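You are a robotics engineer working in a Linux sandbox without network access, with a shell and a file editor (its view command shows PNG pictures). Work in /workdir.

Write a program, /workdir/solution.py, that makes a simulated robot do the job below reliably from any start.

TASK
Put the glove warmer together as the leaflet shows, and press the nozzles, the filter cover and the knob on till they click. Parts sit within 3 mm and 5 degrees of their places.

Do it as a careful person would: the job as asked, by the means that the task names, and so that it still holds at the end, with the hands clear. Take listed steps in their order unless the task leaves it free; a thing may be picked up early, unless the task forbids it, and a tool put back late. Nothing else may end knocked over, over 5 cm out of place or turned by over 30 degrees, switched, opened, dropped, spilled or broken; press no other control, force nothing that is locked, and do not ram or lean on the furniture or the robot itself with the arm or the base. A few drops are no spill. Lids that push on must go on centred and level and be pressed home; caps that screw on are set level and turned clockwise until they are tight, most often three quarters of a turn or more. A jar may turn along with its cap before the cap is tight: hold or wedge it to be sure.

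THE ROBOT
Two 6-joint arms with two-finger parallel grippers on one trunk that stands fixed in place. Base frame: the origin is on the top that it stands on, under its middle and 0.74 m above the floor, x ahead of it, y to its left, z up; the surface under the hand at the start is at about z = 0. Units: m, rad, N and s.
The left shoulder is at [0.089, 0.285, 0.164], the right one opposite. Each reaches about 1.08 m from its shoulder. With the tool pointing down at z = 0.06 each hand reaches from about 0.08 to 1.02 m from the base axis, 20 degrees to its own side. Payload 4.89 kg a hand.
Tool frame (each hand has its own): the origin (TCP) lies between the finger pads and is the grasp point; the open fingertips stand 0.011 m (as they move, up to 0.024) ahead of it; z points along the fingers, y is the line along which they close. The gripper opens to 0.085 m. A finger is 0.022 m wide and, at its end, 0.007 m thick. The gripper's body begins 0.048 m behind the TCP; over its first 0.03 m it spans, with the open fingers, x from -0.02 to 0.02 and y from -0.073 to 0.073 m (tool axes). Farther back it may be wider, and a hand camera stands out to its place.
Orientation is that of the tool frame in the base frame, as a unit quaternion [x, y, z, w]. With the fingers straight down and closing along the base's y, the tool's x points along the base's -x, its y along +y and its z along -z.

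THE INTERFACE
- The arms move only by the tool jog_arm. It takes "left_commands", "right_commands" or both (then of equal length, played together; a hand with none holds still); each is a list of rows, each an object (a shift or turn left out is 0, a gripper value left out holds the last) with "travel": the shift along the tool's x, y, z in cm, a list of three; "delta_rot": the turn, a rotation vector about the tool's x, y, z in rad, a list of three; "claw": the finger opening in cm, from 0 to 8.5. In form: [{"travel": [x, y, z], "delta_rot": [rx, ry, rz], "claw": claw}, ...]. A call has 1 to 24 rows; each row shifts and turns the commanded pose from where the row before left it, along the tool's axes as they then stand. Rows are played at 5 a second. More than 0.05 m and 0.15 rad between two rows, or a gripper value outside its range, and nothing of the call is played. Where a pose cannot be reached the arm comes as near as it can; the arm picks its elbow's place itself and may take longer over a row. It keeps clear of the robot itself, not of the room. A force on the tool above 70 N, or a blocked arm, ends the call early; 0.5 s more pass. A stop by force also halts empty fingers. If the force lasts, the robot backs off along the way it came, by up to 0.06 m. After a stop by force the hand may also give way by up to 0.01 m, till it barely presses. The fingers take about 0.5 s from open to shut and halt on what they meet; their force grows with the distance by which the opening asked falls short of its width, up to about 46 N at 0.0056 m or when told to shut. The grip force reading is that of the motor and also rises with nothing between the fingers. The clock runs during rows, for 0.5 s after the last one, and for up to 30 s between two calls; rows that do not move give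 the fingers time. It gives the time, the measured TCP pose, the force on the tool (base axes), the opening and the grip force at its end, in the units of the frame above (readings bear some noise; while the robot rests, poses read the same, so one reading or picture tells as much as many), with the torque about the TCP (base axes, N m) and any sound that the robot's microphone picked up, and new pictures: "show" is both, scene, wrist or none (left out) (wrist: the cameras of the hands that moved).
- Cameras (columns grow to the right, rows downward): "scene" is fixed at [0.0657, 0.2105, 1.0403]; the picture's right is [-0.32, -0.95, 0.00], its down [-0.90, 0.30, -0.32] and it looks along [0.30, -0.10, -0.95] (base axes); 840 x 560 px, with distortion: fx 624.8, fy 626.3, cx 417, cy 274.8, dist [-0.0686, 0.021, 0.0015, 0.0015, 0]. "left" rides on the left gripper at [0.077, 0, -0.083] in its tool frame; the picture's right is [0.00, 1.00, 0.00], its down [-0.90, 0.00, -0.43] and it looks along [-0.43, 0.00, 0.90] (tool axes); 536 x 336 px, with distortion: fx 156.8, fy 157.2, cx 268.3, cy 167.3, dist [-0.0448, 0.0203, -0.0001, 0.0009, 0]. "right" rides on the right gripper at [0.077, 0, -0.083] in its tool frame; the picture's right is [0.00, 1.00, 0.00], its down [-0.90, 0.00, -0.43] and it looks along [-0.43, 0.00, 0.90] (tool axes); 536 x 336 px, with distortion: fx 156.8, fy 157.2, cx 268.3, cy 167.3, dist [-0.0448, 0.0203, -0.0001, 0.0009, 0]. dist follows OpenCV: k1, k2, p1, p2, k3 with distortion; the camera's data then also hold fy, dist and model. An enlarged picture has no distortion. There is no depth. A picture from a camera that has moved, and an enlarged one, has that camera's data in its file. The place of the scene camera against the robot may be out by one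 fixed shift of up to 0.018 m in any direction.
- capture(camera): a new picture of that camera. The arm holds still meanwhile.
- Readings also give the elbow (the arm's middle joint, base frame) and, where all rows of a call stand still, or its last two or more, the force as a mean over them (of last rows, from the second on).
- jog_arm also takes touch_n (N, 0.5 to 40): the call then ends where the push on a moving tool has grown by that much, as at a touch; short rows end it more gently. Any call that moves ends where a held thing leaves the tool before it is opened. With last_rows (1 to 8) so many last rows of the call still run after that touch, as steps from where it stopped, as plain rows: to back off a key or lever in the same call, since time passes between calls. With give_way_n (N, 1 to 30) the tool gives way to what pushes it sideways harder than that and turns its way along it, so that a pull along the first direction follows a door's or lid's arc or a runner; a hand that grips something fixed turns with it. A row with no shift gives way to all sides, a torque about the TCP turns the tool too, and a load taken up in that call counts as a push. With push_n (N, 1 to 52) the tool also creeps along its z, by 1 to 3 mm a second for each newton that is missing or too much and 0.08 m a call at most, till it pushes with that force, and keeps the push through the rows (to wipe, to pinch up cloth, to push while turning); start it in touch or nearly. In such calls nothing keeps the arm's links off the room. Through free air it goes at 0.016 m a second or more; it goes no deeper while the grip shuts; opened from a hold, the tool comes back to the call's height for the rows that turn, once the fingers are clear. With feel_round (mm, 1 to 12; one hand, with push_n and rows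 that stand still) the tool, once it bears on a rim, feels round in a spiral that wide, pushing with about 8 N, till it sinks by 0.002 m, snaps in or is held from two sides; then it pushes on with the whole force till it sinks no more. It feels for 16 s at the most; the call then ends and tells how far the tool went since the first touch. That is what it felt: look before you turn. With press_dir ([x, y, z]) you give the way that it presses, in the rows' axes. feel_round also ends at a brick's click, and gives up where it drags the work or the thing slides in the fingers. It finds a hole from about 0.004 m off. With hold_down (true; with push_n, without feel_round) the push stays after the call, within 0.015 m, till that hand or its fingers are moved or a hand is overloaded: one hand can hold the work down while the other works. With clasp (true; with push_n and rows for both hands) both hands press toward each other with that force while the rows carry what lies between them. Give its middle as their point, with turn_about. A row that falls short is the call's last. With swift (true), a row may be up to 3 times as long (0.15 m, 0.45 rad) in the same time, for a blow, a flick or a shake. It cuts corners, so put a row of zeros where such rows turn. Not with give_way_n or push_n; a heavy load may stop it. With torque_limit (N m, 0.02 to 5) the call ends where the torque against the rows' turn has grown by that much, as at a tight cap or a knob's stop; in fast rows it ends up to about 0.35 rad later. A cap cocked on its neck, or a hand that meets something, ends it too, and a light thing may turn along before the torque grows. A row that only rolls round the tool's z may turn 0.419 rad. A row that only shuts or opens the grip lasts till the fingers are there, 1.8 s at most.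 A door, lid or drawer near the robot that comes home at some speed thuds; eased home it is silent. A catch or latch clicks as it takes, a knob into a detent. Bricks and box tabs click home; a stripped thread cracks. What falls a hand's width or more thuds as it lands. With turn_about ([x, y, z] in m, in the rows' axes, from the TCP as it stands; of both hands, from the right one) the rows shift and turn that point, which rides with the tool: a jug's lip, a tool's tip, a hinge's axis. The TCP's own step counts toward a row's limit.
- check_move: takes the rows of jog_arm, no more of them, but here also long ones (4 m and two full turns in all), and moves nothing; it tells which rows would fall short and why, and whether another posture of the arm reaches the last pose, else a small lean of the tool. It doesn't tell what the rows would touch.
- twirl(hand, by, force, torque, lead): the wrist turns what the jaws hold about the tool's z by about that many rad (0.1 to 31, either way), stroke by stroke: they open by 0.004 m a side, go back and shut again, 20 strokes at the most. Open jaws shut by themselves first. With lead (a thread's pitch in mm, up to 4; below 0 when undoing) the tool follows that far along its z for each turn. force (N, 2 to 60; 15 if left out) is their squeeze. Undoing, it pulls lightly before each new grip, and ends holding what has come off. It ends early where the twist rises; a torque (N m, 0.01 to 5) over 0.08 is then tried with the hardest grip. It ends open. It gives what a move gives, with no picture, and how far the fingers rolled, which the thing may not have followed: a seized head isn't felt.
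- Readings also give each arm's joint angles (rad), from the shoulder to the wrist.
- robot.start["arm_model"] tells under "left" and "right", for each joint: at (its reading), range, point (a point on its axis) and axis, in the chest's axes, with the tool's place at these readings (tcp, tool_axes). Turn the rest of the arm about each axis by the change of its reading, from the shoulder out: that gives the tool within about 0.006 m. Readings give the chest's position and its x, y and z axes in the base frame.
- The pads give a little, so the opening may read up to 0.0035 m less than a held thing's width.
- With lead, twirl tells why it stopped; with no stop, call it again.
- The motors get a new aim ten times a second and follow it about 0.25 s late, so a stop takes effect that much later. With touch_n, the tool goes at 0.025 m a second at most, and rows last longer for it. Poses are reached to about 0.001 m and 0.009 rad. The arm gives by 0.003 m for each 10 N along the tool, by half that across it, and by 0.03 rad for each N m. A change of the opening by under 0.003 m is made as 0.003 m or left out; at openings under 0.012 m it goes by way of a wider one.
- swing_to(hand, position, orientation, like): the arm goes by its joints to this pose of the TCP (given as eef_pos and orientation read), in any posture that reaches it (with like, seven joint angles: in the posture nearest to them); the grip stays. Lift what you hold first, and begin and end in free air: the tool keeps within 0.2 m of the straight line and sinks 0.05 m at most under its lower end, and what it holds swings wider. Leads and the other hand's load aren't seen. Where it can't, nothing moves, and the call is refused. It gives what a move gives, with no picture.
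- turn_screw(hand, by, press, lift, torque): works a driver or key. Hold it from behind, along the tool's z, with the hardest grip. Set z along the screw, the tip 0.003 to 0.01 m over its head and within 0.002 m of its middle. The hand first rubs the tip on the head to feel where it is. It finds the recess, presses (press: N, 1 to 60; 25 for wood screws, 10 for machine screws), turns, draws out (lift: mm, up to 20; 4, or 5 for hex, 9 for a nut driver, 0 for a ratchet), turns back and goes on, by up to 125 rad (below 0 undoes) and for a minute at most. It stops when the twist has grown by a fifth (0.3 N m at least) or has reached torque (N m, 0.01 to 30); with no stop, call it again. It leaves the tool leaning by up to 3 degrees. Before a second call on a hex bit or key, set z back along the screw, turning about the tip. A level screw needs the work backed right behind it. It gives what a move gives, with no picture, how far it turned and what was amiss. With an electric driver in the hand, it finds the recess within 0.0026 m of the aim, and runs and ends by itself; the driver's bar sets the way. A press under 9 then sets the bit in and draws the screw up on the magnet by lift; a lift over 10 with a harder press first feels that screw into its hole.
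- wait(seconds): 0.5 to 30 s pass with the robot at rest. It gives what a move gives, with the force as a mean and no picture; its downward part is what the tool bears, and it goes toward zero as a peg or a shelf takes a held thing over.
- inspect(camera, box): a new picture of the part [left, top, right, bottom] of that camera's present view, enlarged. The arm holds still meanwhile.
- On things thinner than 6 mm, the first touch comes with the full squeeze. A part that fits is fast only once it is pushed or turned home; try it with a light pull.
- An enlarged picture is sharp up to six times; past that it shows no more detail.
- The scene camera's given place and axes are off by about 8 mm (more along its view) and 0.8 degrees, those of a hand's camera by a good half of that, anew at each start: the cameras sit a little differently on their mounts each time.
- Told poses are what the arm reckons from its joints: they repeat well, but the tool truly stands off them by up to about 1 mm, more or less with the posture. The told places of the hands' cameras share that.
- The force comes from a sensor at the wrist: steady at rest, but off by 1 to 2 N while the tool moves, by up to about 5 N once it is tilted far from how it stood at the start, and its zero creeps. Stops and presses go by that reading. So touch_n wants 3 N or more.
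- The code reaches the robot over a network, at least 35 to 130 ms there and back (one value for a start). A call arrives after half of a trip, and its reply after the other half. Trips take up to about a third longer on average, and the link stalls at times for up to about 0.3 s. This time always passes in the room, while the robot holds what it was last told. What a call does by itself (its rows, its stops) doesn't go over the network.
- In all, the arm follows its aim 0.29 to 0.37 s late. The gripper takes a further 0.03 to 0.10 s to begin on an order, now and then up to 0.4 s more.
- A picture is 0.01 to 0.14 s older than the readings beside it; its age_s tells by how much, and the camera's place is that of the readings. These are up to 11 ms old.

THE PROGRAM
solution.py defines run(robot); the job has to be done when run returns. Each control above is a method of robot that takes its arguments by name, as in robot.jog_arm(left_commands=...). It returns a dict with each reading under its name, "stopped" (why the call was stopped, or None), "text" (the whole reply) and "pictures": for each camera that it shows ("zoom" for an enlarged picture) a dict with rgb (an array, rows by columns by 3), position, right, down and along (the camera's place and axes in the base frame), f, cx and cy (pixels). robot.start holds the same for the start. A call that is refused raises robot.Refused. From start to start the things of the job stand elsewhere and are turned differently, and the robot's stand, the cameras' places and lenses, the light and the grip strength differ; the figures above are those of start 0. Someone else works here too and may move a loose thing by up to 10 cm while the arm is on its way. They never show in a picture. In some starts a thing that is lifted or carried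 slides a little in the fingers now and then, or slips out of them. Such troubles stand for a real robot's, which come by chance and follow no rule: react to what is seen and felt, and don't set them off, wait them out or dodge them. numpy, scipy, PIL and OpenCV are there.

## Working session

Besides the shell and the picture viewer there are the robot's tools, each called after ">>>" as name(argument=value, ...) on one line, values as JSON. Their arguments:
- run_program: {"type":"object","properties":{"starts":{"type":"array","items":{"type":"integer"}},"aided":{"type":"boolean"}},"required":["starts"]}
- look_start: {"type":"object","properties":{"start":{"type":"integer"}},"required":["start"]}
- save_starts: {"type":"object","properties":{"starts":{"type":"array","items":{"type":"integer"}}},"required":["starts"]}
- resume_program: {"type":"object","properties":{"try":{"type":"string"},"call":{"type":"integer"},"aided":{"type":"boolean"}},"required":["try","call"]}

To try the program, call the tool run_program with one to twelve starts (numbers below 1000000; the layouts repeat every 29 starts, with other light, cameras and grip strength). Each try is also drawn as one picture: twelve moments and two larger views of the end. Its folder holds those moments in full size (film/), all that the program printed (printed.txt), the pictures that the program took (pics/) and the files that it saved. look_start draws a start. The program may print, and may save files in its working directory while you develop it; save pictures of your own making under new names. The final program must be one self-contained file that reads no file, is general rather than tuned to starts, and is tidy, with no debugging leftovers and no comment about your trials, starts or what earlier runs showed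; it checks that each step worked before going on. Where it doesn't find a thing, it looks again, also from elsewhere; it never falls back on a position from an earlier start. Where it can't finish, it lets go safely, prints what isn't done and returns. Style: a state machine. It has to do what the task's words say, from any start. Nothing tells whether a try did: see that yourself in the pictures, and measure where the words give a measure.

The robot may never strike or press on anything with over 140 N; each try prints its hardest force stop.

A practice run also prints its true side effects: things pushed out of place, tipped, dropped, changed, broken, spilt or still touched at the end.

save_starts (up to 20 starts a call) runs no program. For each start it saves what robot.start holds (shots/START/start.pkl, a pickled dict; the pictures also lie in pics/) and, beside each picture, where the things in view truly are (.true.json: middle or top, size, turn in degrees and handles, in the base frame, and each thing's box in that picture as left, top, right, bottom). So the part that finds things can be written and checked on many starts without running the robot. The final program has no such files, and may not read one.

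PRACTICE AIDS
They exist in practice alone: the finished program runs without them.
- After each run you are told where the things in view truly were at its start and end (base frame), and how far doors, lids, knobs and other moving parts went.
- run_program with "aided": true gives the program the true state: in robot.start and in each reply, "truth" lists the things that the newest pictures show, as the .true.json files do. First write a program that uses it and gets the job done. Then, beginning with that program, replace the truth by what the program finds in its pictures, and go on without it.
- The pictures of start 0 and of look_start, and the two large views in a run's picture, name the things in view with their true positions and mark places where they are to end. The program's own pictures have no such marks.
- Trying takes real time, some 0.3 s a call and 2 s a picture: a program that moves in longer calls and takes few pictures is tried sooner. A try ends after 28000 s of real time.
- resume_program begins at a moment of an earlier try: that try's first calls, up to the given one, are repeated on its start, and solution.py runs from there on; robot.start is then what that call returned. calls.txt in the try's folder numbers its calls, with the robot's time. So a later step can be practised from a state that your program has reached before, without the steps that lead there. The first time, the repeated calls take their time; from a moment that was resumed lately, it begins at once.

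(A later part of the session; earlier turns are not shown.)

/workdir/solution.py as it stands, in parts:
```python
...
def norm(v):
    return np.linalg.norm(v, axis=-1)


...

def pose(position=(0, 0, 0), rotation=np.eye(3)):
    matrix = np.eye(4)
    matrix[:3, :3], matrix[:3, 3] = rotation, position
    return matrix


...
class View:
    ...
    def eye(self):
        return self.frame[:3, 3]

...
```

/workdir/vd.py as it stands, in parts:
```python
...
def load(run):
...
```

```bash
cd /workdir && sed -n 1720,1986p solution.py
```

```text
                camera.correction = before
                raise Trouble("the views of the base don't agree")
            world.move_base(result.frame)
        return State.TAKE_STOCK

    def take_stock(self):
        """Finds all the parts, with the cameras as they truly sit."""
        views = self.overview + self.table_views("left", OVERVIEW["left"], 0.38, OVER_TUBES)
        self.world.parts, self.world.cups, self.calibrated = [], [], True
        self.eyes.find_parts(views)
        return State.PLAN

    def plan(self):
        """Decides what brings the job on from here."""
        step, missing = self.next_step(), self.world.missing()
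        if step is None:
            return State.INSPECT
        if self.base_lost or missing and missing != self.sought_in_vain:
            return State.SEARCH
        if self.held is not None:
            return State.CARRY if self.move.step in (step, None) and self.mishaps < MOST_MISHAPS else State.DIVERT
        if self.world.part_at(step):
            return State.PRESS_TOP
        if not self.world.loose(step.kind):
            return State.SEARCH
        self.move = self.planner.move_for(step)
        return State.APPROACH if self.move else State.MAKE_ROOM

    def make_room(self):
        """With no grip to be had, the part is sought anew; if it turns up in the same place, it is dragged."""
        part = self.world.loose(self.next_step().kind)[-1]
        confirmed = self.lost_near is not None and norm(part.middle - self.lost_near) < 0.01
        self.lost_near = None
        self.world.lost.clear()
        if confirmed and not (part.kind in TUBES and part.upright):
            stroke = self.planner.way_out(part)
            self.touch_top(part, stroke)
            hand = self.move.hand
            self.arms.line(hand, shifted(self.arms.tool(hand), stroke - 0.0015 * EZ), 0.005, touch_n=PUSH)
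            self.rise(hand, 0.04)
        self.forget(part, dropped=True)
        return State.SEARCH

    def search(self):
        """Looks for what is lost, first near where it was, then all over the table; each time from other sides."""
        world, veer = self.world, 50 * self.searches
        self.searches += 1
        hands = sorted(HANDS, key=lambda hand: (not self.move or hand != self.move.hand) == (self.held is None))
        floor = OVER_LEAFLET if self.base_lost else OVER_TUBES
        rounds = [(hand, viewpoints[hand], (WIDE,)) for viewpoints in (SECOND_LOOK, OVERVIEW) for hand in hands]
        if self.lost_near is not None:
            rounds.insert(0, (hands[0], [(self.lost_near[:2], heading, 10) for heading in (180, 280)], (WIDE, CLOSE)))
        for hand, viewpoints, regions in rounds:
            viewpoints = [(spot, heading + veer, lean) for spot, heading, lean in viewpoints]
            views = self.table_views(hand, viewpoints, floor + 0.16, floor, regions)
            if views and self.base_lost:
                self.base_lost = not self.eyes.follow_base(views)
            if views and not self.base_lost:
                self.eyes.find_parts(views, fallen=self.lost_near is not None)
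                if not world.missing():
                    return State.PLAN
        self.sought_in_vain = world.missing()
        self.eyes.ruled_out.clear()
        raise Trouble(f"the {'base' if self.base_lost else world.missing()[0].name} isn't in sight")

    def approach(self):
        """Brings the hand over the part, and checks that it and all round it are where they were."""
        hand, part = self.move.hand, self.move.part
        self.reach(clear_above(part.frame @ self.move.pick, part), 2 * part.kind.radius + PICK_PLAY)
        self.review(self.eyes.look(hand))
        planned = part.foot
        for _ in range(12):
            was, result = part.foot, self.eyes.locate(hand, part)
            if not convincing(result, support=-1):
                self.shun(hand)
                raise Trouble(f"the {part.kind.name} can't be seen from here")
            if not convincing(result):
                self.forget(part)
                self.eyes.ruled_out.append(part)
                raise Trouble(f"the {part.kind.name} isn't where it was")
            if norm(part.foot - was) < 0.003:
                return State.GRASP if norm(part.foot - planned) < 0.008 else State.PLAN
        raise Trouble(f"the {part.kind.name} doesn't lie still")

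    def grasp(self):
        """Takes the part and lifts it; the opening tells whether it is held."""
        arms, hand, part = self.arms, self.move.hand, self.move.part
        tool, width = part.frame @ self.move.pick, 2 * part.kind.radius
        above = clear_above(tool, part)
        arms.line(hand, above)
        stopped = arms.line(hand, tool, 0.005, touch_n=FIRM_TOUCH)
        if stopped and norm((arms.tool(hand) - tool)[:3, 3]) > 0.004:
            self.shun(hand)
            raise Trouble(f"something is in the fingers' way to the {part.kind.name}")
        arms.settle(hand, tool)
        if not self.eyes.is_still_there(hand, part):
            self.shun(hand)
            raise Trouble(f"the {part.kind.name} isn't between the open fingers")
        arms.set_opening(hand, 0)
        if abs(arms.opening(hand) - width) > 0.005:
            arms.set_opening(hand, np.clip(arms.opening(hand) + PUT_PLAY, width + PICK_PLAY, FULL_OPENING))
            raise Trouble(f"the fingers haven't taken the {part.kind.name}")
        self.held, self.mishaps = inverse(arms.tool(hand)) @ part.frame, 0
        self.held[1, 3] -= apply(self.held, self.move.pick[2, 3] * EZ)[1]  # the pads centre it
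        if arms.line(hand, above, 0.012):
            raise Trouble(f"the {part.kind.name} didn't come along")
        return State.CARRY

    def carry(self):
        """Takes the part to where the camera sees its place."""
        self.follow_part()
        move = self.move
        put = self.planner.put_for(move, self.held, self.arms.joints(move.hand))
        if put is None:
            raise Trouble(f"there is no room to put the {move.part.kind.name} down")
        self.reach(lookout(put, move.step))
        return State.ALIGN

    def align(self):
        """Measures the place and the part in one camera, so that the camera's own errors cancel."""
        _, hand, part, step, place, _ = self.move
        self.arms.rest()
        self.follow_part()
        if step:
            place = self.eyes.locate_place(hand, step)
            if place is None:
                self.review(self.eyes.look(hand))
                self.shun(hand)
                raise Trouble(f"the place of the {part.kind.name} can't be made out")
        if not self.eyes.locate_held(hand, part) and step:
            self.shun(hand)
            raise Trouble(f"the {part.kind.name} can't be made out between the fingers")
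        self.held = inverse(self.arms.tool(hand)) @ part.frame
        axes = swing_between(part.axis, place[:3, 2]) @ part.frame[:3, :3]
        if part.kind is TRAY:
            axes = turn(wrap(2 * (heading_of(place[:3, 0]) - heading_of(axes[:, 0]))) / 2 * EZ) @ axes
        self.goal = pose(place[:3, 3], axes) @ inverse(self.held)
        if np.any(np.greater(gap_between(lookout(self.goal, step), self.arms.tool(hand)), (0.015, 0.1))):
            return State.CARRY
        return State.INSERT if step else State.SET_DOWN

    def insert(self):
        """Lowers the part into its place by touch; the depth tells whether it has entered."""
        _, hand, part, step, _, _ = self.move
        above, self.arms.clicked = step.mouth - step.seat + 0.004, False
        self.arms.line(hand, lifted(self.goal, above + 0.016), rest=0)
        for nudge in NUDGES if self.mishaps else NUDGES[:1]:
            height = self.lower(shifted(self.goal, nudge), above)
            if height < step.proud:
                self.goal = shifted(self.goal, nudge)
                if step.seat < DECK + 0.006:  # it might as well have come to rest on the bare deck
                    self.check_base(self.eyes.look(hand))
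                return State.PRESS
            above = max(above, height + 0.003)
        raise Trouble(f"the {part.kind.name} doesn't go in")

    def set_down(self):
        """Stands or lays the part on the table."""
        arms, hand = self.arms, self.move.hand
        arms.line(hand, lifted(self.goal, 0.024), 0.005, rest=2, touch_n=FIRM_TOUCH)
        for force in (TOUCH, FIRM_TOUCH):
            arms.line(hand, lifted(self.goal, -0.015), 0.002, rest=0, touch_n=force)
            self.follow_part()
            if (arms.tool(hand) - self.goal)[2, 3] < 0.012:
                return State.RELEASE
        self.planner.taken_places.append(self.move.place)
        self.mishaps = max(self.mishaps, MOST_MISHAPS)
        raise Trouble(f"something is in the way of the {self.move.part.kind.name}")

    def press(self):
        """Presses the part home while it is still held."""
        _, hand, part, step, _, _ = self.move
        proud = max((self.arms.tool(hand) - self.goal)[2, 3], 0)
        part.clicked = self.press_down(hand, PRESS_IN_GRIP if step.clicks else PUSH, proud + 0.003) and step.clicks
        self.arms.line(hand, self.arms.tool(hand), 0.003, rest=2)
        return State.RELEASE

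    def release(self):
        """Lets go and lifts the hand clear."""
        _, hand, part, step, _, _ = self.move
        self.arms.set_opening(hand, 2 * part.kind.radius + PUT_PLAY)
        part.frame, part.step, self.held, self.presses = self.goal @ self.held, step, None, 0
        self.arms.line(hand, clear_above(self.goal, part), 0.02)
        return State.VERIFY

    def verify(self):
        """Looks whether the part has stayed where it was put."""
        _, hand, part, step, _, _ = self.move
        for _ in range(2):
            if convincing(self.eyes.locate(hand, part, 0.005)):
                if not step or norm((part.frame - self.world.place_of(step))[:2, 3]) < 0.005:
                    return State.PLAN
            self.rise(hand, 0.03)
        if part.clicked:
            part.frame = self.world.place_of(step)
            return State.PLAN
        self.forget(part)
        raise Trouble(f"the {part.kind.name} isn't where it was put")

    def press_top(self):
        """Presses a part that hasn't clicked yet with the shut fingers."""
        arms, part = self.arms, self.world.part_at(self.next_step())
        self.presses += 1
        if self.presses > MOST_PRESSES:
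            part.step = None
            raise Trouble(f"the {part.kind.name} has to be put on anew")
        tool, hand = self.touch_top(part, np.zeros(3)), self.move.hand
        part.clicked = self.press_down(hand, PRESS_ON_TOP, (arms.tool(hand) - tool)[2, 3] + 0.005)
        arms.line(hand, lifted(tool, 0.04), 0.01)
        arms.set_opening(hand, 2 * part.kind.radius + PUT_PLAY)
        return State.VERIFY

    def inspect(self):
        """Takes a last look at the whole."""
        for view in self.table_views(self.move.hand, [(self.world.base[:2, 3], 180, 10)], 0.38, OVER_BASE):
            self.review(view)
        return State.FINISH

    def recover(self):
        """Gets the hands clear, and notes if a part has slipped out of them."""
        self.arms.rest()
        if not self.calibrated:
            for hand in HANDS:
                self.park(hand, OVER_LEAFLET)
            return State.SURVEY
        if self.move is None:
            return State.PLAN
        hand, part = self.move.hand, self.move.part
        if self.held is not None and not self.is_holding():
            part.frame, self.held = self.arms.tool(hand) @ self.held, None
            self.forget(part, dropped=True)
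        if lowest_point(self.arms.tool(hand), Grip(0)) < OVER_TUBES + 0.05:
            self.rise(hand, 0.06)
        return State.PLAN

    def divert(self):
        """Chooses a place on the table for a part in hand that can't go where it should."""
        place = self.planner.place_aside(self.move, self.held, self.arms.joints(self.move.hand))
        if place is None or self.mishaps >= 2 * MOST_MISHAPS:
            return State.LET_GO
        self.move = self.move._replace(step=None, place=place)
        return State.CARRY

    def let_go(self):
        """Lowers the held part on to whatever is under it."""
        arms, hand, part = self.arms, self.move.hand, self.move.part
        above = arms.tool(hand)
        arms.line(hand, lifted(above, -0.01 - lowest_point(above, self.grip_of(hand, 0))), 0.005, touch_n=TOUCH)
        arms.set_opening(hand, 2 * part.kind.radius + PUT_PLAY)
        part.frame, self.held = arms.tool(hand) @ self.held, None
        self.forget(part, dropped=True)
        arms.line(hand, above, 0.02)
        return State.PLAN

    def finish(self):
        """Tells how far the job has got, lets go of what is held, and parks the hands."""
        undone = [step.kind.name for step in STEPS if not self.is_done(step)]
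        print(f"Not done: {', '.join(undone)}." if undone else "The glove warmer is put together.")
        if self.is_holding():
            self.let_go()
        for hand in HANDS:
            self.park(hand, OVER_BASE)
        return State.DONE


def run(robot):
    Job(robot).run()
```

```bash
cd /workdir && sed -n 1075,1312p solution.py
```

```text
class Eyes:
    """Takes pictures with the hand cameras and keeps the world in step with them."""

    def __init__(self, arms, world):
        self.arms, self.world = arms, world
        self.ruled_out = []  # parts that a closer look hasn't confirmed
        pictures = arms.readings["pictures"]
        self.cameras = {hand: Camera(inverse(arms.tool(hand)) @ told_frame(pictures[hand]), pictures[hand])
                        for hand in HANDS}

    def look(self, hand, points=None):
        """A view that shows the points, or all that the camera sees."""
        self.arms.rest()
        camera = self.cameras[hand]
        whole = [0, 0, *camera.lens["rgb"].shape[1::-1]]
        box = whole if points is None else camera.box_around(self.arms.tool(hand), points)
        picture = self.arms.robot.inspect(camera=hand, box=box)["pictures"]["zoom"]
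        return View(camera, picture, self.arms.opening(hand),
                    [solid for arm in HANDS for solid in arm_solids(arm, self.arms.joints(arm))])

    def fit_base(self, views, base, spot, slack, reach, camera_slack=None):
        areas = [view.open_area(self.world.part_solids() + view.arms) for view in views]
        problem = BASE_SHAPE, base, base @ flat_pose(*spot), (slack[0], slack[0], 0, 0, 0, slack[1]), reach
        if len(views) == 1 and not camera_slack:
            return refit(*views, *areas, *problem)
        return fit(views, areas, *problem, camera_slack or (0,) * 6)

    def area_for(self, view, part):
        """The part of a view where nothing stands in front of a part."""
        nearer = part.middle + 0.002 * unit(view.eye - part.middle)
        return view.open_area([solid for solid in self.world.solids([part]) + view.arms
                               if distance_to_solid(solid, nearer) < distance_to_solid(solid, part.middle)])

    def fit_part(self, views, part, pivot, slack, reach, sunk=-1, change=pose()):
        """Fits a part, beginning at its frame as altered by `change`."""
        areas = [self.area_for(view, part) for view in views]
        problem = SHAPES[part.kind]._replace(sunk=sunk), part.frame @ change, pivot, slack, reach
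        return refit(*views, *areas, *problem) if len(views) == 1 else fit(views, areas, *problem, doubt=VIEWS_DOUBT)

    def fit_standing(self, views, part, reach):
        """Fits a part that stands on a known level."""
        sunk = part.step.mouth - part.step.seat if part.step else CUP_TOP if part.kind in TUBES else -1
        slack = reach, reach, 0, 0, 0, 0.15 if part.kind is TRAY else 0
        return self.fit_part(views, part, pose(part.middle), slack, reach, sunk)

    def fit_resting(self, views, part, reach):
        """Fits a part that stands, or that lies either way round; one that seems propped up may stand after all."""
        kind = part.kind
        if part.step or kind is TRAY or part.axis[2] > 0.9999:
            return self.fit_standing(views, part, reach)
        slack = reach, reach, reach / 2, 0.12, 0.12, 0.15
        changes = [pose()] if kind in (FILTER, KNOB) else [pose(), end_for_end(kind)]
        lying = max((self.fit_part(views, part, pose(part.middle), slack, reach, change=change) for change in changes),
                    key=lambda result: result.support)
        x, y, z = Part(kind, lying.frame).middle
        if abs(lying.frame[2, 2]) > 0.8:
            level = DECK if z - kind.height / 2 > DECK / 2 else CUP_FLOOR if kind in TUBES else 0
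            standing = self.fit_standing(views, Part(kind, flat_pose(x, y, level)), reach)
            if standing.support > lying.support - 0.1:
                return standing
        return lying

    def locate(self, hand, part, reach=0.008):
        """Looks closely at a resting part, and notes where it is if the fit is convincing."""
        view = self.look(hand, surroundings(part, reach))
        result = self.fit_resting([view], part, reach)
        if convincing(result):
            part.frame = result.frame
            if not part.step and shows_other_end(view, part):
                part.frame = part.frame @ end_for_end(part.kind)
        return result

    def is_still_there(self, hand, part):
        """False if the camera has the part's place in sight, and doesn't show it there."""
        result = self.fit_resting([self.look(hand, surroundings(part, 0.008))], part, 0.005)
        return result.support > 0.5 or result.sight < 0.3

    def locate_held(self, hand, part):
        """Looks how a part lies between the pads, where it can only slide and tilt; False if it isn't there."""
        view = self.look(hand, surroundings(part, 0.008))
        pads = apply(view.tool, (fingertip(2 * part.kind.radius) - 0.008) * EZ)
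        across = unit(np.cross(view.tool[:3, 1], part.axis))
        pivot = pose(pads, np.column_stack([across, np.cross(part.axis, across), part.axis]))
        result, best = None, -1
        for odds, shift, slack, reach in SLIDES:
            trial = self.fit_part([view], part, pivot, slack, reach, change=pose(shift * EZ))
            merit = trial.support * trial.sight ** 0.5 * odds
            if merit > best:
                result, best = trial, merit
            if result.support > 0.9 and convincing(result, sight=0.4):
                break
        if convincing(result):
            part.frame = result.frame
        return convincing(result)

    def locate_place(self, hand, step):
        """Where the foot of the part in this hand has to go, or None if the base isn't where it was."""
        world = self.world
        if step.kind in NOZZLES:
            tube = world.part_at(next(other for other in STEPS if other.kind in TUBES and other.spot == step.spot))
            neck = tube.foot + (tube.kind.height - NECK) * tube.axis
            view = self.look(hand, neck + box_corners(*[(-0.025, 0.025)] * 3))
            result = self.fit_part([view], tube, pose(neck), (0.002, 0.002, 0, 0, 0, 0), 0.005, tube.kind.height - 0.04)
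            if not convincing(result, support=0.7):
                return None
            tube.frame = result.frame
            return shifted(tube.frame, (tube.kind.height - NECK) * EZ)
        view = self.look(hand, landmarks(world.base, step.spot))
        result = self.fit_base([view], world.base, step.spot, (0.002, 0.003), 0.005)
        if not convincing(result, 0.04, 0.55):
            return None
        world.move_base(result.frame)
        return world.place_of(step)

    def is_gone(self, view, part):
        """Whether the view plainly shows something else where a part should be."""
        across, along = np.linspace(-0.6, 0.6, 5) * part.kind.radius, np.linspace(0.3, 0.8, 4) * part.kind.height
        pixels = view.project(apply(part.frame, box_corners(across, across, along)))[0]
        seen = view.sample(self.area_for(view, part), pixels) > 0.99
        colours = ("white", "sheen") if part.kind.colour == "white" else (part.kind.colour,)  # shade tints white
        return (seen.mean() > 0.5 and sum(view.sample(view.mask(name), pixels)[seen].mean() for name in colours) < 0.25
                and not convincing(self.fit_resting([view], part, 0.006)))

    def base_is_gone(self, view):
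        """Whether the view has the base's place in sight, and shows there neither it nor a part that sits on it."""
        result = self.fit_base([view], self.world.base, (0, 0), (0.003, 0.01), 0.006)
        return result.sight > 0.15 and result.support < 0.3 and not any(
            convincing(self.fit_standing([view], part, 0.004), 0.5, 0.8) for part in self.world.parts if part.step)

    def follow_base(self, views):
        """Finds a base that has been moved; False if the views don't show it."""
        base = self.find_base(views)
        if base is not None:
            self.world.move_base(base)
        return base is not None

    def find_base(self, views, camera_slack=None):
        table = TableMap(views, [view.open_area(view.arms) for view in views])
        for frame, _ in table.search(base_cues(), np.radians(np.arange(0, 360, 4)), 1, 0.05, 0.5):
            result = self.fit_base(views, frame, (0, 0), (0.01, 0.05), 0.012, camera_slack)
            if convincing(result):
                return result.frame
        return None

    def find_leaflet(self, views):
        """Finds the leaflet's sheet anywhere but on the base, which is grey too; None if the views don't show it."""
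        areas = [view.open_area(FIXTURES + [self.world.body_solid()] + view.arms) for view in views]
        facing_robot = np.radians(np.arange(-130, -49, 2))
        fits = [fit(views, areas, LEAFLET_SHAPE, frame, frame, (0.01, 0.01, 0, 0, 0, 0.03), 0.012)
                for frame, _ in TableMap(views, areas).search(leaflet_cues(), facing_robot, 3, 0.05, 0.15)]
        best = max(fits, key=lambda result: result.support, default=None)
        return best.frame if best and convincing(best, support=0.55) else None

    def find_parts(self, views, fallen=False):
        """Adds the missing parts to the world as far as the views show them, the tall ones first."""
        world = self.world
        known = FIXTURES + world.part_solids() + world.socket_solids() + [world.leaflet_solid()]
        table = TableMap(views, [view.open_area(known + view.arms) for view in views])
        for kind in sorted(set(world.missing()), key=lambda kind: (-kind.height, kind.name)):
            doubtful = []
            for guess in filter(self.may_be, guesses(table, kind, fallen)):
                result = self.fit_resting(views, guess, 0.01)
                if convincing(result, support=0.8) and self.may_be(Part(kind, result.frame)):
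                    world.add(Part(kind, result.frame))
                elif len(views) > 1 and convincing(result, support=0.58 if fallen else 0.45):
                    doubtful.append(result)
            for result in sorted(doubtful, key=lambda result: -result.support):
                if self.may_be(Part(kind, result.frame)):
                    world.add(Part(kind, result.frame))

    def may_be(self, part):
        """Whether such a part is missing and might be there."""
        return part.kind in self.world.missing() and self.world.has_room(part) and not any(
            other.kind is part.kind and norm(other.middle - part.middle) < 0.008 and other.axis @ part.axis > 0.9
            for other in self.ruled_out)


# ---------------------------------------------------------------------------------------------
# Choosing grips and viewpoints
# ---------------------------------------------------------------------------------------------
PARK = {hand: backward(hand, pose(place, tool_axes(np.pi)))[0][0]
        for hand, place in zip(HANDS, ((0.7, 0.42, 0.42), (0.45, -0.5, 0.35)))}
HEADINGS = np.radians(np.arange(0, 360, 10))
LEANS = np.radians((0, 10, -10, 20, -20, 30, -30, 40, -40, 50, 60, -60, 70, -75, 90, -90))
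AMPLE = 0.012  # more clearance than this makes a grip no better
JOINT_COST = 0.15  # for each radian that the joints have to go
FAIR_COST, DETOUR_COST = 3.5, 0.5
PICK_PLAY, PUT_PLAY = 0.018, 0.010  # how much wider than the part the fingers open
# pick: the tool in the part's frame. A move without a step sets the part aside, at `place`.
Move = namedtuple("Move", "cost hand part step place pick")


def grasp_of(kind, lean, reach):
    """The tool in a part's frame, with the part's axis running across the pads."""
    axes = tool_axes(0, lean)
    inset = np.clip(PAD_HALF_WIDTH / max(abs(np.tan(lean)), 1e-6), 0.008, 0.012)
    height = reach + inset * np.cos(lean) + PAD_HALF_WIDTH * abs(np.sin(lean))
    return pose(height * EZ - (fingertip(2 * kind.radius) - inset) * axes[:, 2], axes)


def grasps_for(part, step):
    """Yields the ways to hold a part, each with its handicap, the plainest first.

    Leaning far, the fingers can't press a part home, and a tube hides its socket from the camera.
    """
    kind, balls = part.kind, hand_balls(2 * part.kind.radius)[PAD_BALLS:]
    most = 35 if step and step.clicks else 55 if step and kind in TUBES else 75 if part.upright else 95
    for lean in LEANS[np.abs(LEANS) < np.radians(most)]:
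        for reach in [kind.reach] if part.upright else np.arange(kind.reach, 0, -0.027):
            grasp = (end_for_end(kind) if part.axis[2] < -0.9 else pose()) @ grasp_of(kind, lean, reach)
            if np.all(distance_to_solid(Part(kind, pose()).solid(), apply(grasp, balls[:, :3])) > balls[:, 3] - 0.004):
                yield abs(lean) * (1.5 if step and step.clicks else 0.7) + 3 * (kind.reach - reach), grasp


def like_grasps(kind, grasp):
    """A grasp turned about the part's axis in all the ways that leave the part looking the same."""
    return np.array([flat_pose(0, 0, 0, heading) @ grasp for heading in ((0, np.pi) if kind is TRAY else HEADINGS)])


def lifted(tools, by):
    result = np.array(tools)
    result[..., 2, 3] += by
    return result


def clear_above(tools, part):
    """The tools raised till the fingers are over the part, and over all that is low and loose."""
    fingertips = placed_balls(tools.reshape(-1, 4, 4), hand_balls(2 * part.kind.radius)[:4])[0][..., 2].min(1)
    return lifted(tools, np.squeeze(max(surroundings(part, 0.018)[:, 2].max(), 0.078) - fingertips))


def lookout(tool, step):
    """The pose, above and behind the one that seats a part, from which the camera sees the place."""
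    rise = 0.03 + (step.mouth - step.seat if step else 0)
    back = (0.025 + 0.045 * max(tool[2, 0], 0)) * unit(tool[:3, 0] * (1, 1, 0))
    return shifted(tool, rise * EZ - back)
```

```bash
cd /workdir && python3 - <<'EOF'
import cv2,numpy as np,json
ks=[579,584,625,649,651,661,700,733,783]
ims=[]
for k in ks:
    im=cv2.imread(f'runs/035_start131/pics/{k:03d}_zoom.png'); 
    j=json.load(open(f'runs/035_start131/pics/{k:03d}_zoom.json'))
    if k==579: print(j)
    print(k,im.shape,np.round(j['position'],3))
    im=cv2.resize(im,(520,326)); cv2.putText(im,str(k),(3,15),0,.5,(0,255,255),2); ims.append(im)
cv2.imwrite('w/a.png',np.vstack([np.hstack(ims[k:k+3]) for k in range(0,9,3)]))
EOF
sed -n 100,255p solution.py
```

```text
{'position': [0.1443, -0.0635, 0.3301], 'right': [0.9385, 0.3453, 0.0027], 'down': [0.3106, -0.8475, 0.4305], 'along': [0.1509, -0.4032, -0.9026], 'f': 303.1, 'cx': 263.3, 'cy': 330.3, 'age_s': 0.033}
579 (332, 536, 3) [ 0.144 -0.064  0.33 ]
584 (332, 536, 3) [ 0.201 -0.073  0.325]
625 (332, 536, 3) [ 0.104 -0.053  0.324]
649 (332, 536, 3) [ 0.177 -0.035  0.132]
651 (332, 536, 3) [ 0.177 -0.035  0.132]
661 (332, 536, 3) [ 0.121 -0.025  0.325]
700 (332, 536, 3) [ 0.298 -0.081  0.33 ]
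733 (332, 536, 3) [ 0.199 -0.2    0.329]
783 (332, 536, 3) [ 0.198 -0.2    0.331]
    angles = np.arange(count) * 2 * np.pi / count
    return np.column_stack([np.cos(angles), np.sin(angles), np.zeros(count)])


# ---------------------------------------------------------------------------------------------
# The product: sizes in m. A part's frame lies in the middle of its foot, with z along its axis.
# The base's frame lies under its middle, with x along the row of sockets toward the timer.
# ---------------------------------------------------------------------------------------------
BASE_HALF = (0.150, 0.076)
DECK = 0.055
SOCKETS = [(x, 0.041) for x in (-0.111, -0.037, 0.037, 0.111)]
SOCKET_COLOURS = ("teal", "orange", "orange", "teal")
SOCKET_OUTER, SOCKET_TOP = 0.0215, 0.079
WELL, WELL_OUTER, WELL_TOP = (-0.0995, -0.0355), 0.028, 0.067
SHAFT, SHAFT_RADIUS, SHAFT_TOP = (0.108, -0.036), 0.003, 0.068
FRAME, FRAME_HALF, FRAME_TOP = (0.008, -0.037), (0.054, 0.029), 0.060
TRAY_HALF, TRAY_CORNER = (0.050, 0.025), 0.005
NECK, NECK_RADIUS, BORE = 0.014, 0.0126, 0.0102
COVER_RINGS, COVER_RING_WIDTH = (0.005, 0.011, 0.017, 0.023), 0.0024
CUP_FLOOR, CUP_TOP, CUP_RADIUS = 0.006, 0.022, 0.023  # the tube holder

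# reach: how far above the part's foot the lowest corner of a fingertip lies in the usual grip.
Kind = namedtuple("Kind", "name colour radius height reach")
FILTER = Kind("air filter", "yellow", 0.023, 0.028, 0.015)
COVER = Kind("filter cover", "white", 0.028, 0.020, 0.004)
KNOB = Kind("timer knob", "red", 0.016, 0.020, 0.004)
TRAY = Kind("drip tray", "blue", 0.025, 0.020, 0.008)
LONG_TUBE = Kind("long tube", "white", 0.0159, 0.154, 0.112)
SHORT_TUBE = Kind("short tube", "white", 0.0159, 0.099, 0.057)
ORANGE_NOZZLE = Kind("orange nozzle", "orange", 0.019, 0.060, 0.010)
TEAL_NOZZLE = Kind("teal nozzle", "teal", 0.019, 0.048, 0.006)
TUBES = (LONG_TUBE, SHORT_TUBE)
NOZZLES = (ORANGE_NOZZLE, TEAL_NOZZLE)
# The upper ends of the round parts, as (radius, depth under the top).
DOME = ((0.019, 0.020), (0.0132, 0.0054), (0.007, 0.0013), (0.001, 0))
CROWNS = {FILTER: ((0.0228, 0),), COVER: ((0.028, 0.0013), (0.0274, 0)), KNOB: ((0.0158, 0.0016), (0.0151, 0)),
          ORANGE_NOZZLE: DOME, TEAL_NOZZLE: DOME}

# Heights of the part's foot. seat: when it is home; mouth: where it begins to enter;
# proud: the most that it stands over its seat once it has entered.
Step = namedtuple("Step", "kind spot seat mouth proud clicks")
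STEPS = (
    Step(FILTER, WELL, DECK, WELL_TOP, 0.005, False),
    Step(COVER, WELL, WELL_TOP + 0.002, DECK + FILTER.height, 0.006, True),
    Step(KNOB, SHAFT, DECK + 0.002, SHAFT_TOP, 0.005, True),
    Step(TRAY, FRAME, DECK, FRAME_TOP, 0.0025, False),
    *(Step(LONG_TUBE, SOCKETS[i], DECK, SOCKET_TOP, 0.006, False) for i in (2, 1)),
    *(Step(SHORT_TUBE, SOCKETS[i], DECK, SOCKET_TOP, 0.006, False) for i in (3, 0)),
    *(Step(nozzle, SOCKETS[i], DECK + tube.height - NECK, DECK + tube.height, 0.0115, True)
      for nozzle, tube, sockets in zip(NOZZLES, TUBES, ((1, 2), (0, 3))) for i in sockets),
)

LEAFLET_HALF_WIDTH, LEAFLET_HEIGHT, LEAFLET_LEAN = 0.21, 0.265, np.radians(28)

# ---------------------------------------------------------------------------------------------
# The robot. The right arm is the mirror image of the left one.
# ---------------------------------------------------------------------------------------------
HANDS = ("left", "right")
OTHER = {"left": "right", "right": "left"}
MIRROR = {"left": vec(1, 1, 1), "right": vec(1, -1, 1)}
SHOULDER = vec(0.06, 0.42, 0.164)
UPPER_ARM, FOREARM, WRIST_OFFSET, WRIST_LINK, HAND_LENGTH = 0.425, 0.392, 0.134, 0.1, 0.242
SHOULDER_BULGE = 0.082  # radius of the housing at the root of the upper arm
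JOINT_LOW = vec(-2.9, -0.85, 0.25, -1.1, 0.35, -3.0)
JOINT_HIGH = vec(2.9, 1.9, 2.66, 4.7, 2.79, 3.0)
FULL_OPENING, PAD_HALF_WIDTH = 0.085, 0.011
CAMERA_IN_TOOL = pose((0.0771, 0, -0.0832), vec((0, -0.9034, -0.4288), (1, 0, 0), (0, -0.4288, 0.9034)))


def forward(hand, joints):
    """Tool poses and the arm's key points for joint angles of shape (n, 6)."""
    q = np.atleast_2d(joints).T[..., None]
    out = np.cos(q[0]) * EX - np.sin(q[0]) * EY
    across = np.cross(EZ, out)

    def link(angle):
        return np.sin(angle) * out + np.cos(angle) * EZ

    pitch = q[1] + q[2] - q[3] + np.pi / 2
    elbow = SHOULDER + UPPER_ARM * link(q[1])
    wrist = elbow + FOREARM * link(q[1] + q[2])
    centre = wrist - WRIST_OFFSET * across + WRIST_LINK * link(pitch)
    z = np.sin(q[4]) * link(pitch + np.pi / 2) - np.cos(q[4]) * across
    x = np.sin(q[5]) * np.cross(z, link(pitch)) - np.cos(q[5]) * link(pitch)
    m = MIRROR[hand]
    tools = np.tile(np.eye(4), (len(z), 1, 1))
    tools[:, :3] = np.stack([x * m, np.cross(z * m, x * m), z * m, (centre + HAND_LENGTH * z) * m], -1)
    return tools, (across * m, elbow * m, wrist * m, centre * m)


def backward(hand, tools):
    """Joint angles (n, 6) for tool poses, and which of them lie within the joints' ranges."""
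    tools = np.asarray(tools).reshape(-1, 4, 4)
    x, z, tcp = (tools[:, :3, column] * MIRROR[hand] for column in (0, 2, 3))
    centre = tcp - HAND_LENGTH * z - SHOULDER
    radius = norm(centre[:, :2])
    swing = np.arctan2(centre[:, 1], centre[:, 0]) + np.arcsin(np.minimum(WRIST_OFFSET / radius, 1))
    out = np.cos(swing)[:, None] * EX + np.sin(swing)[:, None] * EY
    pitch = np.arctan2((z * out).sum(1), z[:, 2]) % (2 * np.pi) - np.pi / 2
    link = np.sin(pitch)[:, None] * out + np.cos(pitch)[:, None] * EZ
    wrist = centre - WRIST_LINK * link
    far, high = (wrist * out).sum(1), wrist[:, 2]
    bend = (far ** 2 + high ** 2 - UPPER_ARM ** 2 - FOREARM ** 2) / (2 * UPPER_ARM * FOREARM)
    elbow = np.arccos(np.clip(bend, -1, 1))
    lift = np.arctan2(far, high) - np.arctan2(FOREARM * np.sin(elbow), UPPER_ARM + FOREARM * np.cos(elbow))
    joints = np.column_stack([
        -swing, lift, elbow, lift + elbow + np.pi / 2 - pitch,
        np.arccos(np.clip(-(z * np.cross(EZ, out)).sum(1), -1, 1)),
        np.arctan2((x * np.cross(z, link)).sum(1), -(x * link).sum(1))])
    return joints, (radius > WRIST_OFFSET + 0.02) & ((joints > JOINT_LOW) & (joints < JOINT_HIGH)).all(1)


def fingertip(opening):
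    """How far the fingertips stand ahead of the TCP."""
    return np.sqrt(0.0575 ** 2 - (opening / 2 - 0.0055) ** 2) - 0.033


PAD_BALLS = 12


def hand_balls(opening):
    """Balls (x, y, z, radius) that fill the hand, in the tool frame; those of the pads come first."""
    half, tip = opening / 2, fingertip(opening)
    balls = [(x * wide, side * (half + radius), tip - back, radius)
             for wide, back, radius in ((0.0075, 0.0035, 0.0035), (0.004, 0.015, 0.0075), (0.004, 0.029, 0.0075))
             for x in (-1, 1) for side in (-1, 1)]
    for side in (-1, 1):
        balls += [(0, side * (half + 0.016), tip - 0.049, 0.016), (0, side * 0.018, -0.069, 0.021),
                  (0, side * (0.043 + 0.15 * opening), -0.058, 0.018),
                  (0, side * (0.040 + 0.15 * opening), -0.078, 0.016)]
    balls += [(0, 0, z, 0.040) for z in (-0.118, -0.15, -0.18, -0.21)]
    balls += [(-0.044, 0, -0.092, 0.017), (-0.044, 0, -0.11, 0.017), (0.081, 0, -0.094, 0.024)]
    return np.array(balls)


def part_balls(kind):
    """Balls that fill a part, in its own frame."""
    if kind is TRAY:
        return np.array([(x, y, 0.01, 0.012) for x in np.linspace(-0.04, 0.04, 5) for y in (-0.015, 0.015)])
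    if kind.height < 2 * kind.radius:
        r = kind.height / 2
        return np.array([(x, y, r, r) for x, y, _ in circle(8) * (kind.radius - r)])
    count = int(kind.height / kind.radius) + 1
    return np.array([(0, 0, z, kind.radius) for z in np.linspace(kind.radius, kind.height - kind.radius, count)])


def arm_rods(hand, joints):
    """The arm's links as rods (start, end, radius), from the foot to the wrist."""
    tools, (across, elbow, wrist, centre) = forward(hand, joints)
    shoulder = np.broadcast_to(SHOULDER * MIRROR[hand], across.shape)
    z = tools[:, :3, 2]
    return tools, [
        (shoulder - 0.12 * EZ, shoulder + 0.02 * EZ, 0.068),
        (shoulder - 0.038 * across, shoulder - 0.158 * across, 0.061),
        (shoulder - 0.138 * across, elbow - 0.138 * across, 0.05),
        (elbow - 0.01 * across, elbow - 0.15 * across, 0.058),
```

View /workdir/w/a.png

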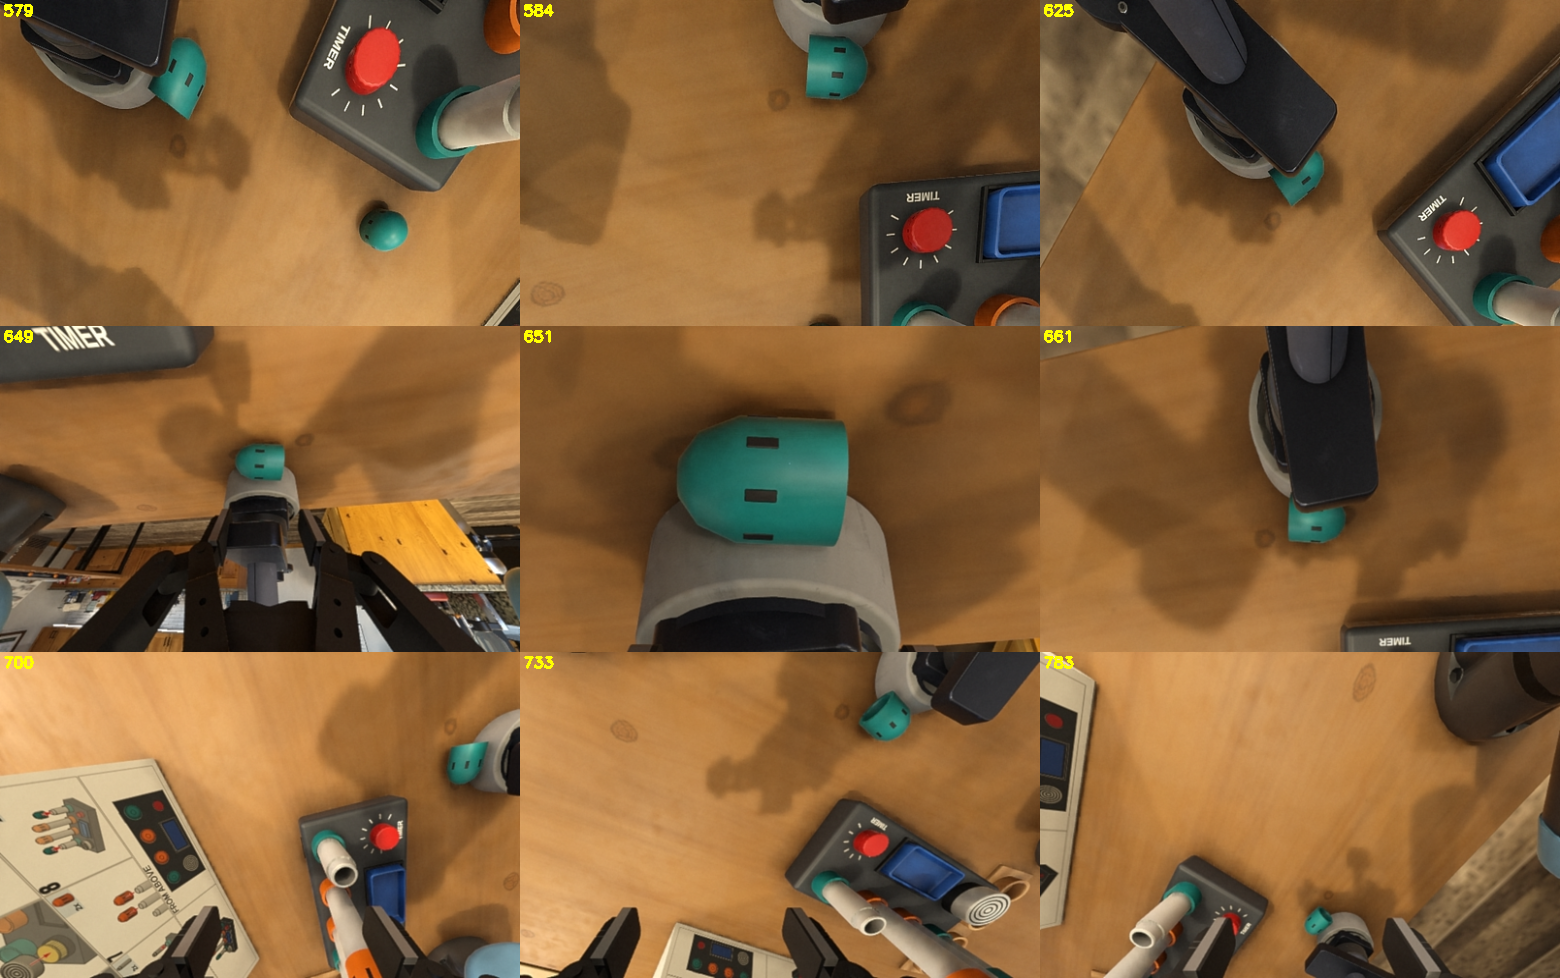

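```bash
cd /workdir && cat > w/t131.py <<'EOF'
import json,numpy as np
def ray(k,u,v,run='035_start131'):
    j=json.load(open(f'/workdir/runs/{run}/pics/{k:03d}_zoom.json'))
    u=(u%520)*536/520; v=(v%326)*332/326
    d=np.array(j['along'])+np.array(j['right'])*(u-j['cx'])/j['f']+np.array(j['down'])*(v-j['cy'])/j['f']
    return np.array(j['position']),d/np.linalg.norm(d)
def tri(*obs):
    A=np.zeros((3,3));b=np.zeros(3);rs=[ray(*o) for o in obs]
    for p,d in rs:
        M=np.eye(3)-np.outer(d,d);A+=M;b+=M@p
    x=np.linalg.solve(A,b)
    return np.round(x,3),[round(float(np.linalg.norm(np.cross(x-p,d))),3) for p,d in rs]
def onz(k,u,v,z):
    p,d=ray(k,u,v);return np.round(p+d*(z-p[2])/d[2],3)
print('nozzle',tri((584,836,68),(651,765,480),(733,885,716),(700,466,763)))
print('bar corner right(y-)',tri((579,160,72),(625,1292,172),(661,1297,506),(733,970,722)))
print('bar corner left(y+)',tri((625,1337,112),(661,1376,492)))
for z in (0,0.02,0.03,0.04):
    print(z,'foot',onz(661,1250,410,z),onz(661,1382,405,z),onz(584,775,5,z),onz(584,886,15,z),onz(649,226,490,z),onz(649,298,490,z))
EOF
python3 w/t131.py; sed -n 1000,1074p solution.py; ls shots | head -40 | tr '\n' ' '; cat w/stub.py; sed -n 1,60p devrun.py
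```

```text
nozzle (array([ 0.061, -0.013,  0.021]), [0.003, 0.004, 0.002, 0.005])
bar corner right(y-) (array([ 0.082, -0.027,  0.142]), [0.007, 0.01, 0.005, 0.013])
bar corner left(y+) (array([0.054, 0.049, 0.02 ]), [0.0, 0.0])
0 foot [-0.032 -0.047  0.   ] [-0.016  0.066  0.   ] [ 0.    -0.056  0.   ] [0.023 0.034 0.   ] [-0.009  0.054  0.   ] [-0.029 -0.06   0.   ]
0.02 foot [-0.022 -0.046  0.02 ] [-0.007  0.06   0.02 ] [ 0.013 -0.057  0.02 ] [0.034 0.027 0.02 ] [0.019 0.041 0.02 ] [ 0.002 -0.056  0.02 ]
0.03 foot [-0.018 -0.045  0.03 ] [-0.003  0.057  0.03 ] [ 0.019 -0.057  0.03 ] [0.039 0.024 0.03 ] [0.033 0.034 0.03 ] [ 0.018 -0.055  0.03 ]
0.04 foot [-0.013 -0.044  0.04 ] [0.001 0.055 0.04 ] [ 0.025 -0.058  0.04 ] [0.045 0.021 0.04 ] [0.048 0.027 0.04 ] [ 0.034 -0.053  0.04 ]
    return [Cue("grey", 0.4, row_of(along, 0.008 * slope, 0.008)), Cue("grey", -0.4, row_of(along, -0.008, 0)),
            Cue("white", 0.3, row_of(along, 0.12 * slope, 0.12)), Cue("white", 0.3, row_of(along, 0.24 * slope, 0.24)),
            Cue("grey", -0.1, row_of(beside, 0.008 * slope, 0.008))]


def part_cues(part):
    """Cuts through a part that rests at the origin, and a ring round the highest one."""
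    solid, steps = part.solid(), np.arange(-24, 25) * CELL
    low, high = (extreme(hull_of(solid._replace(margin=0))[:, 2]) for extreme in (min, max))
    cues = []
    for share in (0.3, 0.6, 0.85):
        points = box_corners(steps, steps, (low + share * (high - low),))
        away = distance_to_solid(solid, points) + solid.margin
        cues.append(Cue(part.kind.colour, 1 / 3, points[away < -0.002]))
    return cues + [Cue(part.kind.colour, -0.6, points[np.abs(away - 0.012) < 0.003])]


# ---------------------------------------------------------------------------------------------
# Finding things
# ---------------------------------------------------------------------------------------------
CAMERA_SLACK = (0.005,) * 3 + (0.01,) * 3
VIEWS_DOUBT = 0.001  # m by which pictures from afar may disagree
# A held part hasn't slid, has slid a little or has slid far: its odds, and where along the part's
# axis the fit starts, with its slack and reach.
SLIDES = ((1.0, 0, (0.0005, 0.0005, 0.0001, 0.005, 0.006, 0.005), 0.95 * NEAR_REACH),
          (0.9, 0, (0.002, 0.0005, 0.005, 0.005, 0.025, 0.005), 0.008),
          (0.78, 0, (0.008, 0.0005, 0.01, 0.005, 0.12, 0.005), 0.016),
          *((0.75, shift, (0.004, 0.0005, 0.006, 0.005, 0.06, 0.005), 0.008)
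            for shift in (-0.01, -0.018, -0.026, 0.01)))
# Parts with like ends but for dark marks on one: the height of that end, and a dark and a bright radius on it.
MARKED_ENDS = {KNOB: (0, 0.003, 0.008), COVER: (COVER.height, 0.011, 0.014)}


def convincing(result, sight=0.2, support=0.45):
    return result.support > support and result.sight > sight


def surroundings(part, margin):
    return hull_of(part.solid()._replace(margin=margin))


def landmarks(base, spot):
    """Points round the sockets next to a spot on the base, and round the dial if that is the spot."""
    away = norm(vec(*SOCKETS) - spot)
    near = [(*socket, SOCKET_TOP) for socket, distance in zip(SOCKETS, away) if distance <= 1.35 * away.min()]
    return apply(base, np.vstack([circle(12) * 0.03 + centre for centre in near + [(*SHAFT, DECK)] * (spot == SHAFT)]))


def shows_other_end(view, part):
    """Whether the end of a part that faces the camera is plain where it should be marked, or the reverse."""
    facing = unit(view.eye - part.middle) @ part.axis
    if part.kind not in MARKED_ENDS or abs(facing) < 0.5:
        return False
    (marked_end, *radii), end = MARKED_ENDS[part.kind], part.kind.height * (facing > 0)
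    dark, bright = (view.sample(view.rgb, view.project(apply(part.frame, circle(24) * radius + end * EZ))[0]).max(1)
                    for radius in radii)
    return (np.percentile(dark, 20) < 0.8 * np.percentile(bright, 20)) != (end == marked_end)


def guesses(table, kind, fallen):
    """Yields parts where the colours suggest them; a fallen one may lie, lean or be on the deck."""
    attitudes = [(0, CUP_FLOOR if kind in TUBES else 0, 16)]  # tilt in degrees, level and how many to try
    if fallen:
        attitudes.append((0, DECK, 4))
    if fallen and kind is not TRAY:
        attitudes += [(90, 0, 6), (90, DECK, 4), (68, 0, 4), (42, 0, 4)]
    if fallen and kind is COVER:
        attitudes.append((180, 0, 4))
    for tilt, level, count in attitudes:
        attitude = resting(kind, np.radians(tilt), level)
        headings = np.radians(np.arange(0, 180 if tilt == 90 or kind is TRAY else 360 if tilt % 180 else 1, 10))
        for frame, _ in table.search(part_cues(Part(kind, attitude)), headings, count, 0.03, 0.2):
            yield Part(kind, frame @ attitude)


0 1 10 11 12 13 14 15 16 17 18 19 2 20 21 22 23 24 25 26 27 28 3 4 5 6 7 8 9 import sys
sys.path.insert(0,'/workdir')
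from devrun import run
"""Development harness: logs states, fits and (if aided) errors against the truth; records replies for replay."""
import re,pickle,time,traceback,sys,importlib
import numpy as np
import main as M
from main import *
KINDS={('air filter',28):FILTER,('filter cover',20):COVER,('timer knob',20):KNOB,('drip tray',20):TRAY,('long tube',154):LONG_TUBE,('short tube',99):SHORT_TUBE,('nozzle',60):ORANGE_NOZZLE,('nozzle',48):TEAL_NOZZLE}
def r1(v,k=1000): return ' '.join(f'{x*k:.1f}' for x in np.ravel(v))
class Rec:
    def __init__(s,robot): s.r=robot; s.start=robot.start; s.Refused=robot.Refused; s.log=[('start',{},dict(robot.start))]; s.truth=robot.start.get('truth') or []; s.time=0; s.snaps=[]
    def __getattr__(s,name):
        def call(**kw):
            r=getattr(s.r,name)(**kw); s.log.append((name,kw,dict(r)))
            if r.get('pictures') and r.get('truth') is not None: s.truth=r['truth']
            s.time=r.get('time',s.time)
            if r.get('heard') or r.get('stopped') and 'as much as was asked' not in r['stopped']: print('   >>',len(s.log)-1,s.time,r.get('stopped'),r.get('heard'))
            return r
        return call
class End(BaseException): pass
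class Replay:
    class Refused(Exception): pass
    def __init__(s,log): s.log=log; s.start=log[0][2]; s.i=0
    def __getattr__(s,name):
        def call(**kw):
            s.i+=1
            if s.i>=len(s.log) or s.log[s.i][0]!=name: raise End(f'replay ends at {s.i}')
            return s.log[s.i][2]
        return call
def instrument(job,rec,keep=None):
    e=job.eyes; fp,fb,lk=e.fit_part,e.fit_base,e.look
    def look(*a):
        v=lk(*a); v.truth=rec.truth; v.call=len(rec.log)-1; w=job.world; m=job.move
        rec.snaps.append(dict(call=v.call,hand=a[0],caller=[f.name for f in traceback.extract_stack()[-4:-1]],corr=v.camera.correction,table=v.camera.table,base=w.base,leaflet=w.leaflet,cups=list(w.cups),
            parts=[(p.kind.name,p.frame,STEPS.index(p.step) if p.step else None,p.clicked) for p in w.parts],part=w.parts.index(m.part) if m and m.part in w.parts else None,step=STEPS.index(m.step) if m and m.step else None,held=job.held))
        return v
    def fit_part(views,part,pivot,slack,reach,sunk=-1,change=pose()):
        f=fp(views,part,pivot,slack,reach,sunk,change); p=Part(part.kind,f.frame); v=views[-1]
        T=[t for u in views for t in u.truth if t['name'] in part.kind.name]; t=min(T,key=lambda t:norm(t['centre']-p.middle)) if T else None
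        if keep is not None: keep.append((v.call,views,SHAPES[part.kind]._replace(sunk=sunk),part.frame,f))
        if len(views)==1 or .35<f.support<.6: print(f'    #{v.call} {part.kind.name} sup {f.support:.2f} sight {f.sight:.2f} moved {r1(pivot[:3,:3].T@(p.middle-part.middle))} tilt {np.degrees(np.arccos(np.clip(p.axis[2],-1,1))):.1f}'+(f' | err {r1(p.middle-t["centre"])} tilt {t["tilt"]}' if t else ''))
        return f
    def fit_base(views,base,spot,*a):
        f=fb(views,base,spot,*a); v=views[-1]; T=[t for t in v.truth if t['name']=='warmer base']; s=vec(*spot,0)
        if keep is not None: keep.append((v.call,views,BASE_SHAPE,base,f))
        print(f'    #{v.call} base({len(views)}) sup {f.support:.2f} sight {f.sight:.2f} moved {r1((apply(f.frame,s)-apply(base,s))[:2])} yaw {np.degrees(heading_of(f.frame[:3,0])):.2f}'+(f' | err {r1(f.frame[:2,3]-T[0]["centre"][:2])} yaw {T[0]["yaw"]}' if T else '')+(f' cam {r1(v.camera.correction[:3,3])} {r1(rotvec_of(v.camera.correction[:3,:3]),57.3)}' if len(views)>1 else ''))
        return f
    e.look,e.fit_part,e.fit_base=look,fit_part,fit_base
    st=e.is_still_there
    def still(*a): print('    STILL?'); return st(*a)
    e.is_still_there=still
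    def wrap(name):
        f=getattr(job,name)
        def g():
            n=len(rec.log); t=time.process_time(); out=f(); m=job.move; a=job.arms; x=''
            if name=='plan' and out is State.APPROACH: x=f'== {m.part.kind.name} {m.hand} cost {m.cost:.1f} lean {np.degrees(np.arcsin(np.clip(m.pick[2,0],-1,1))):.0f} pick {np.degrees(heading_of((m.part.frame@m.pick)[:3,0])):.0f} at {m.part.foot.round(3)} {"" if m.step else "ASIDE"}'
            if name=='grasp' and m: x=f'gap {a.opening(m.hand)}'
            if name in("insert","press","set_down"): x=f'off {r1((a.tool(m.hand)-job.goal)[:3,3])} rot {r1(rotvec_of(a.tool(m.hand)[:3,:3]@job.goal[:3,:3].T),57.3)} F {a.force(m.hand).round(1)} -> {out.name}'
            if x or name not in('approach','carry','align','release','verify') or time.process_time()-t>3: print(f'{name} [{n}-{len(rec.log)-1}] t={rec.time} cpu {time.process_time()-t:.1f} {x}')
            return out
        setattr(job,name,g)
    for s in State:
```

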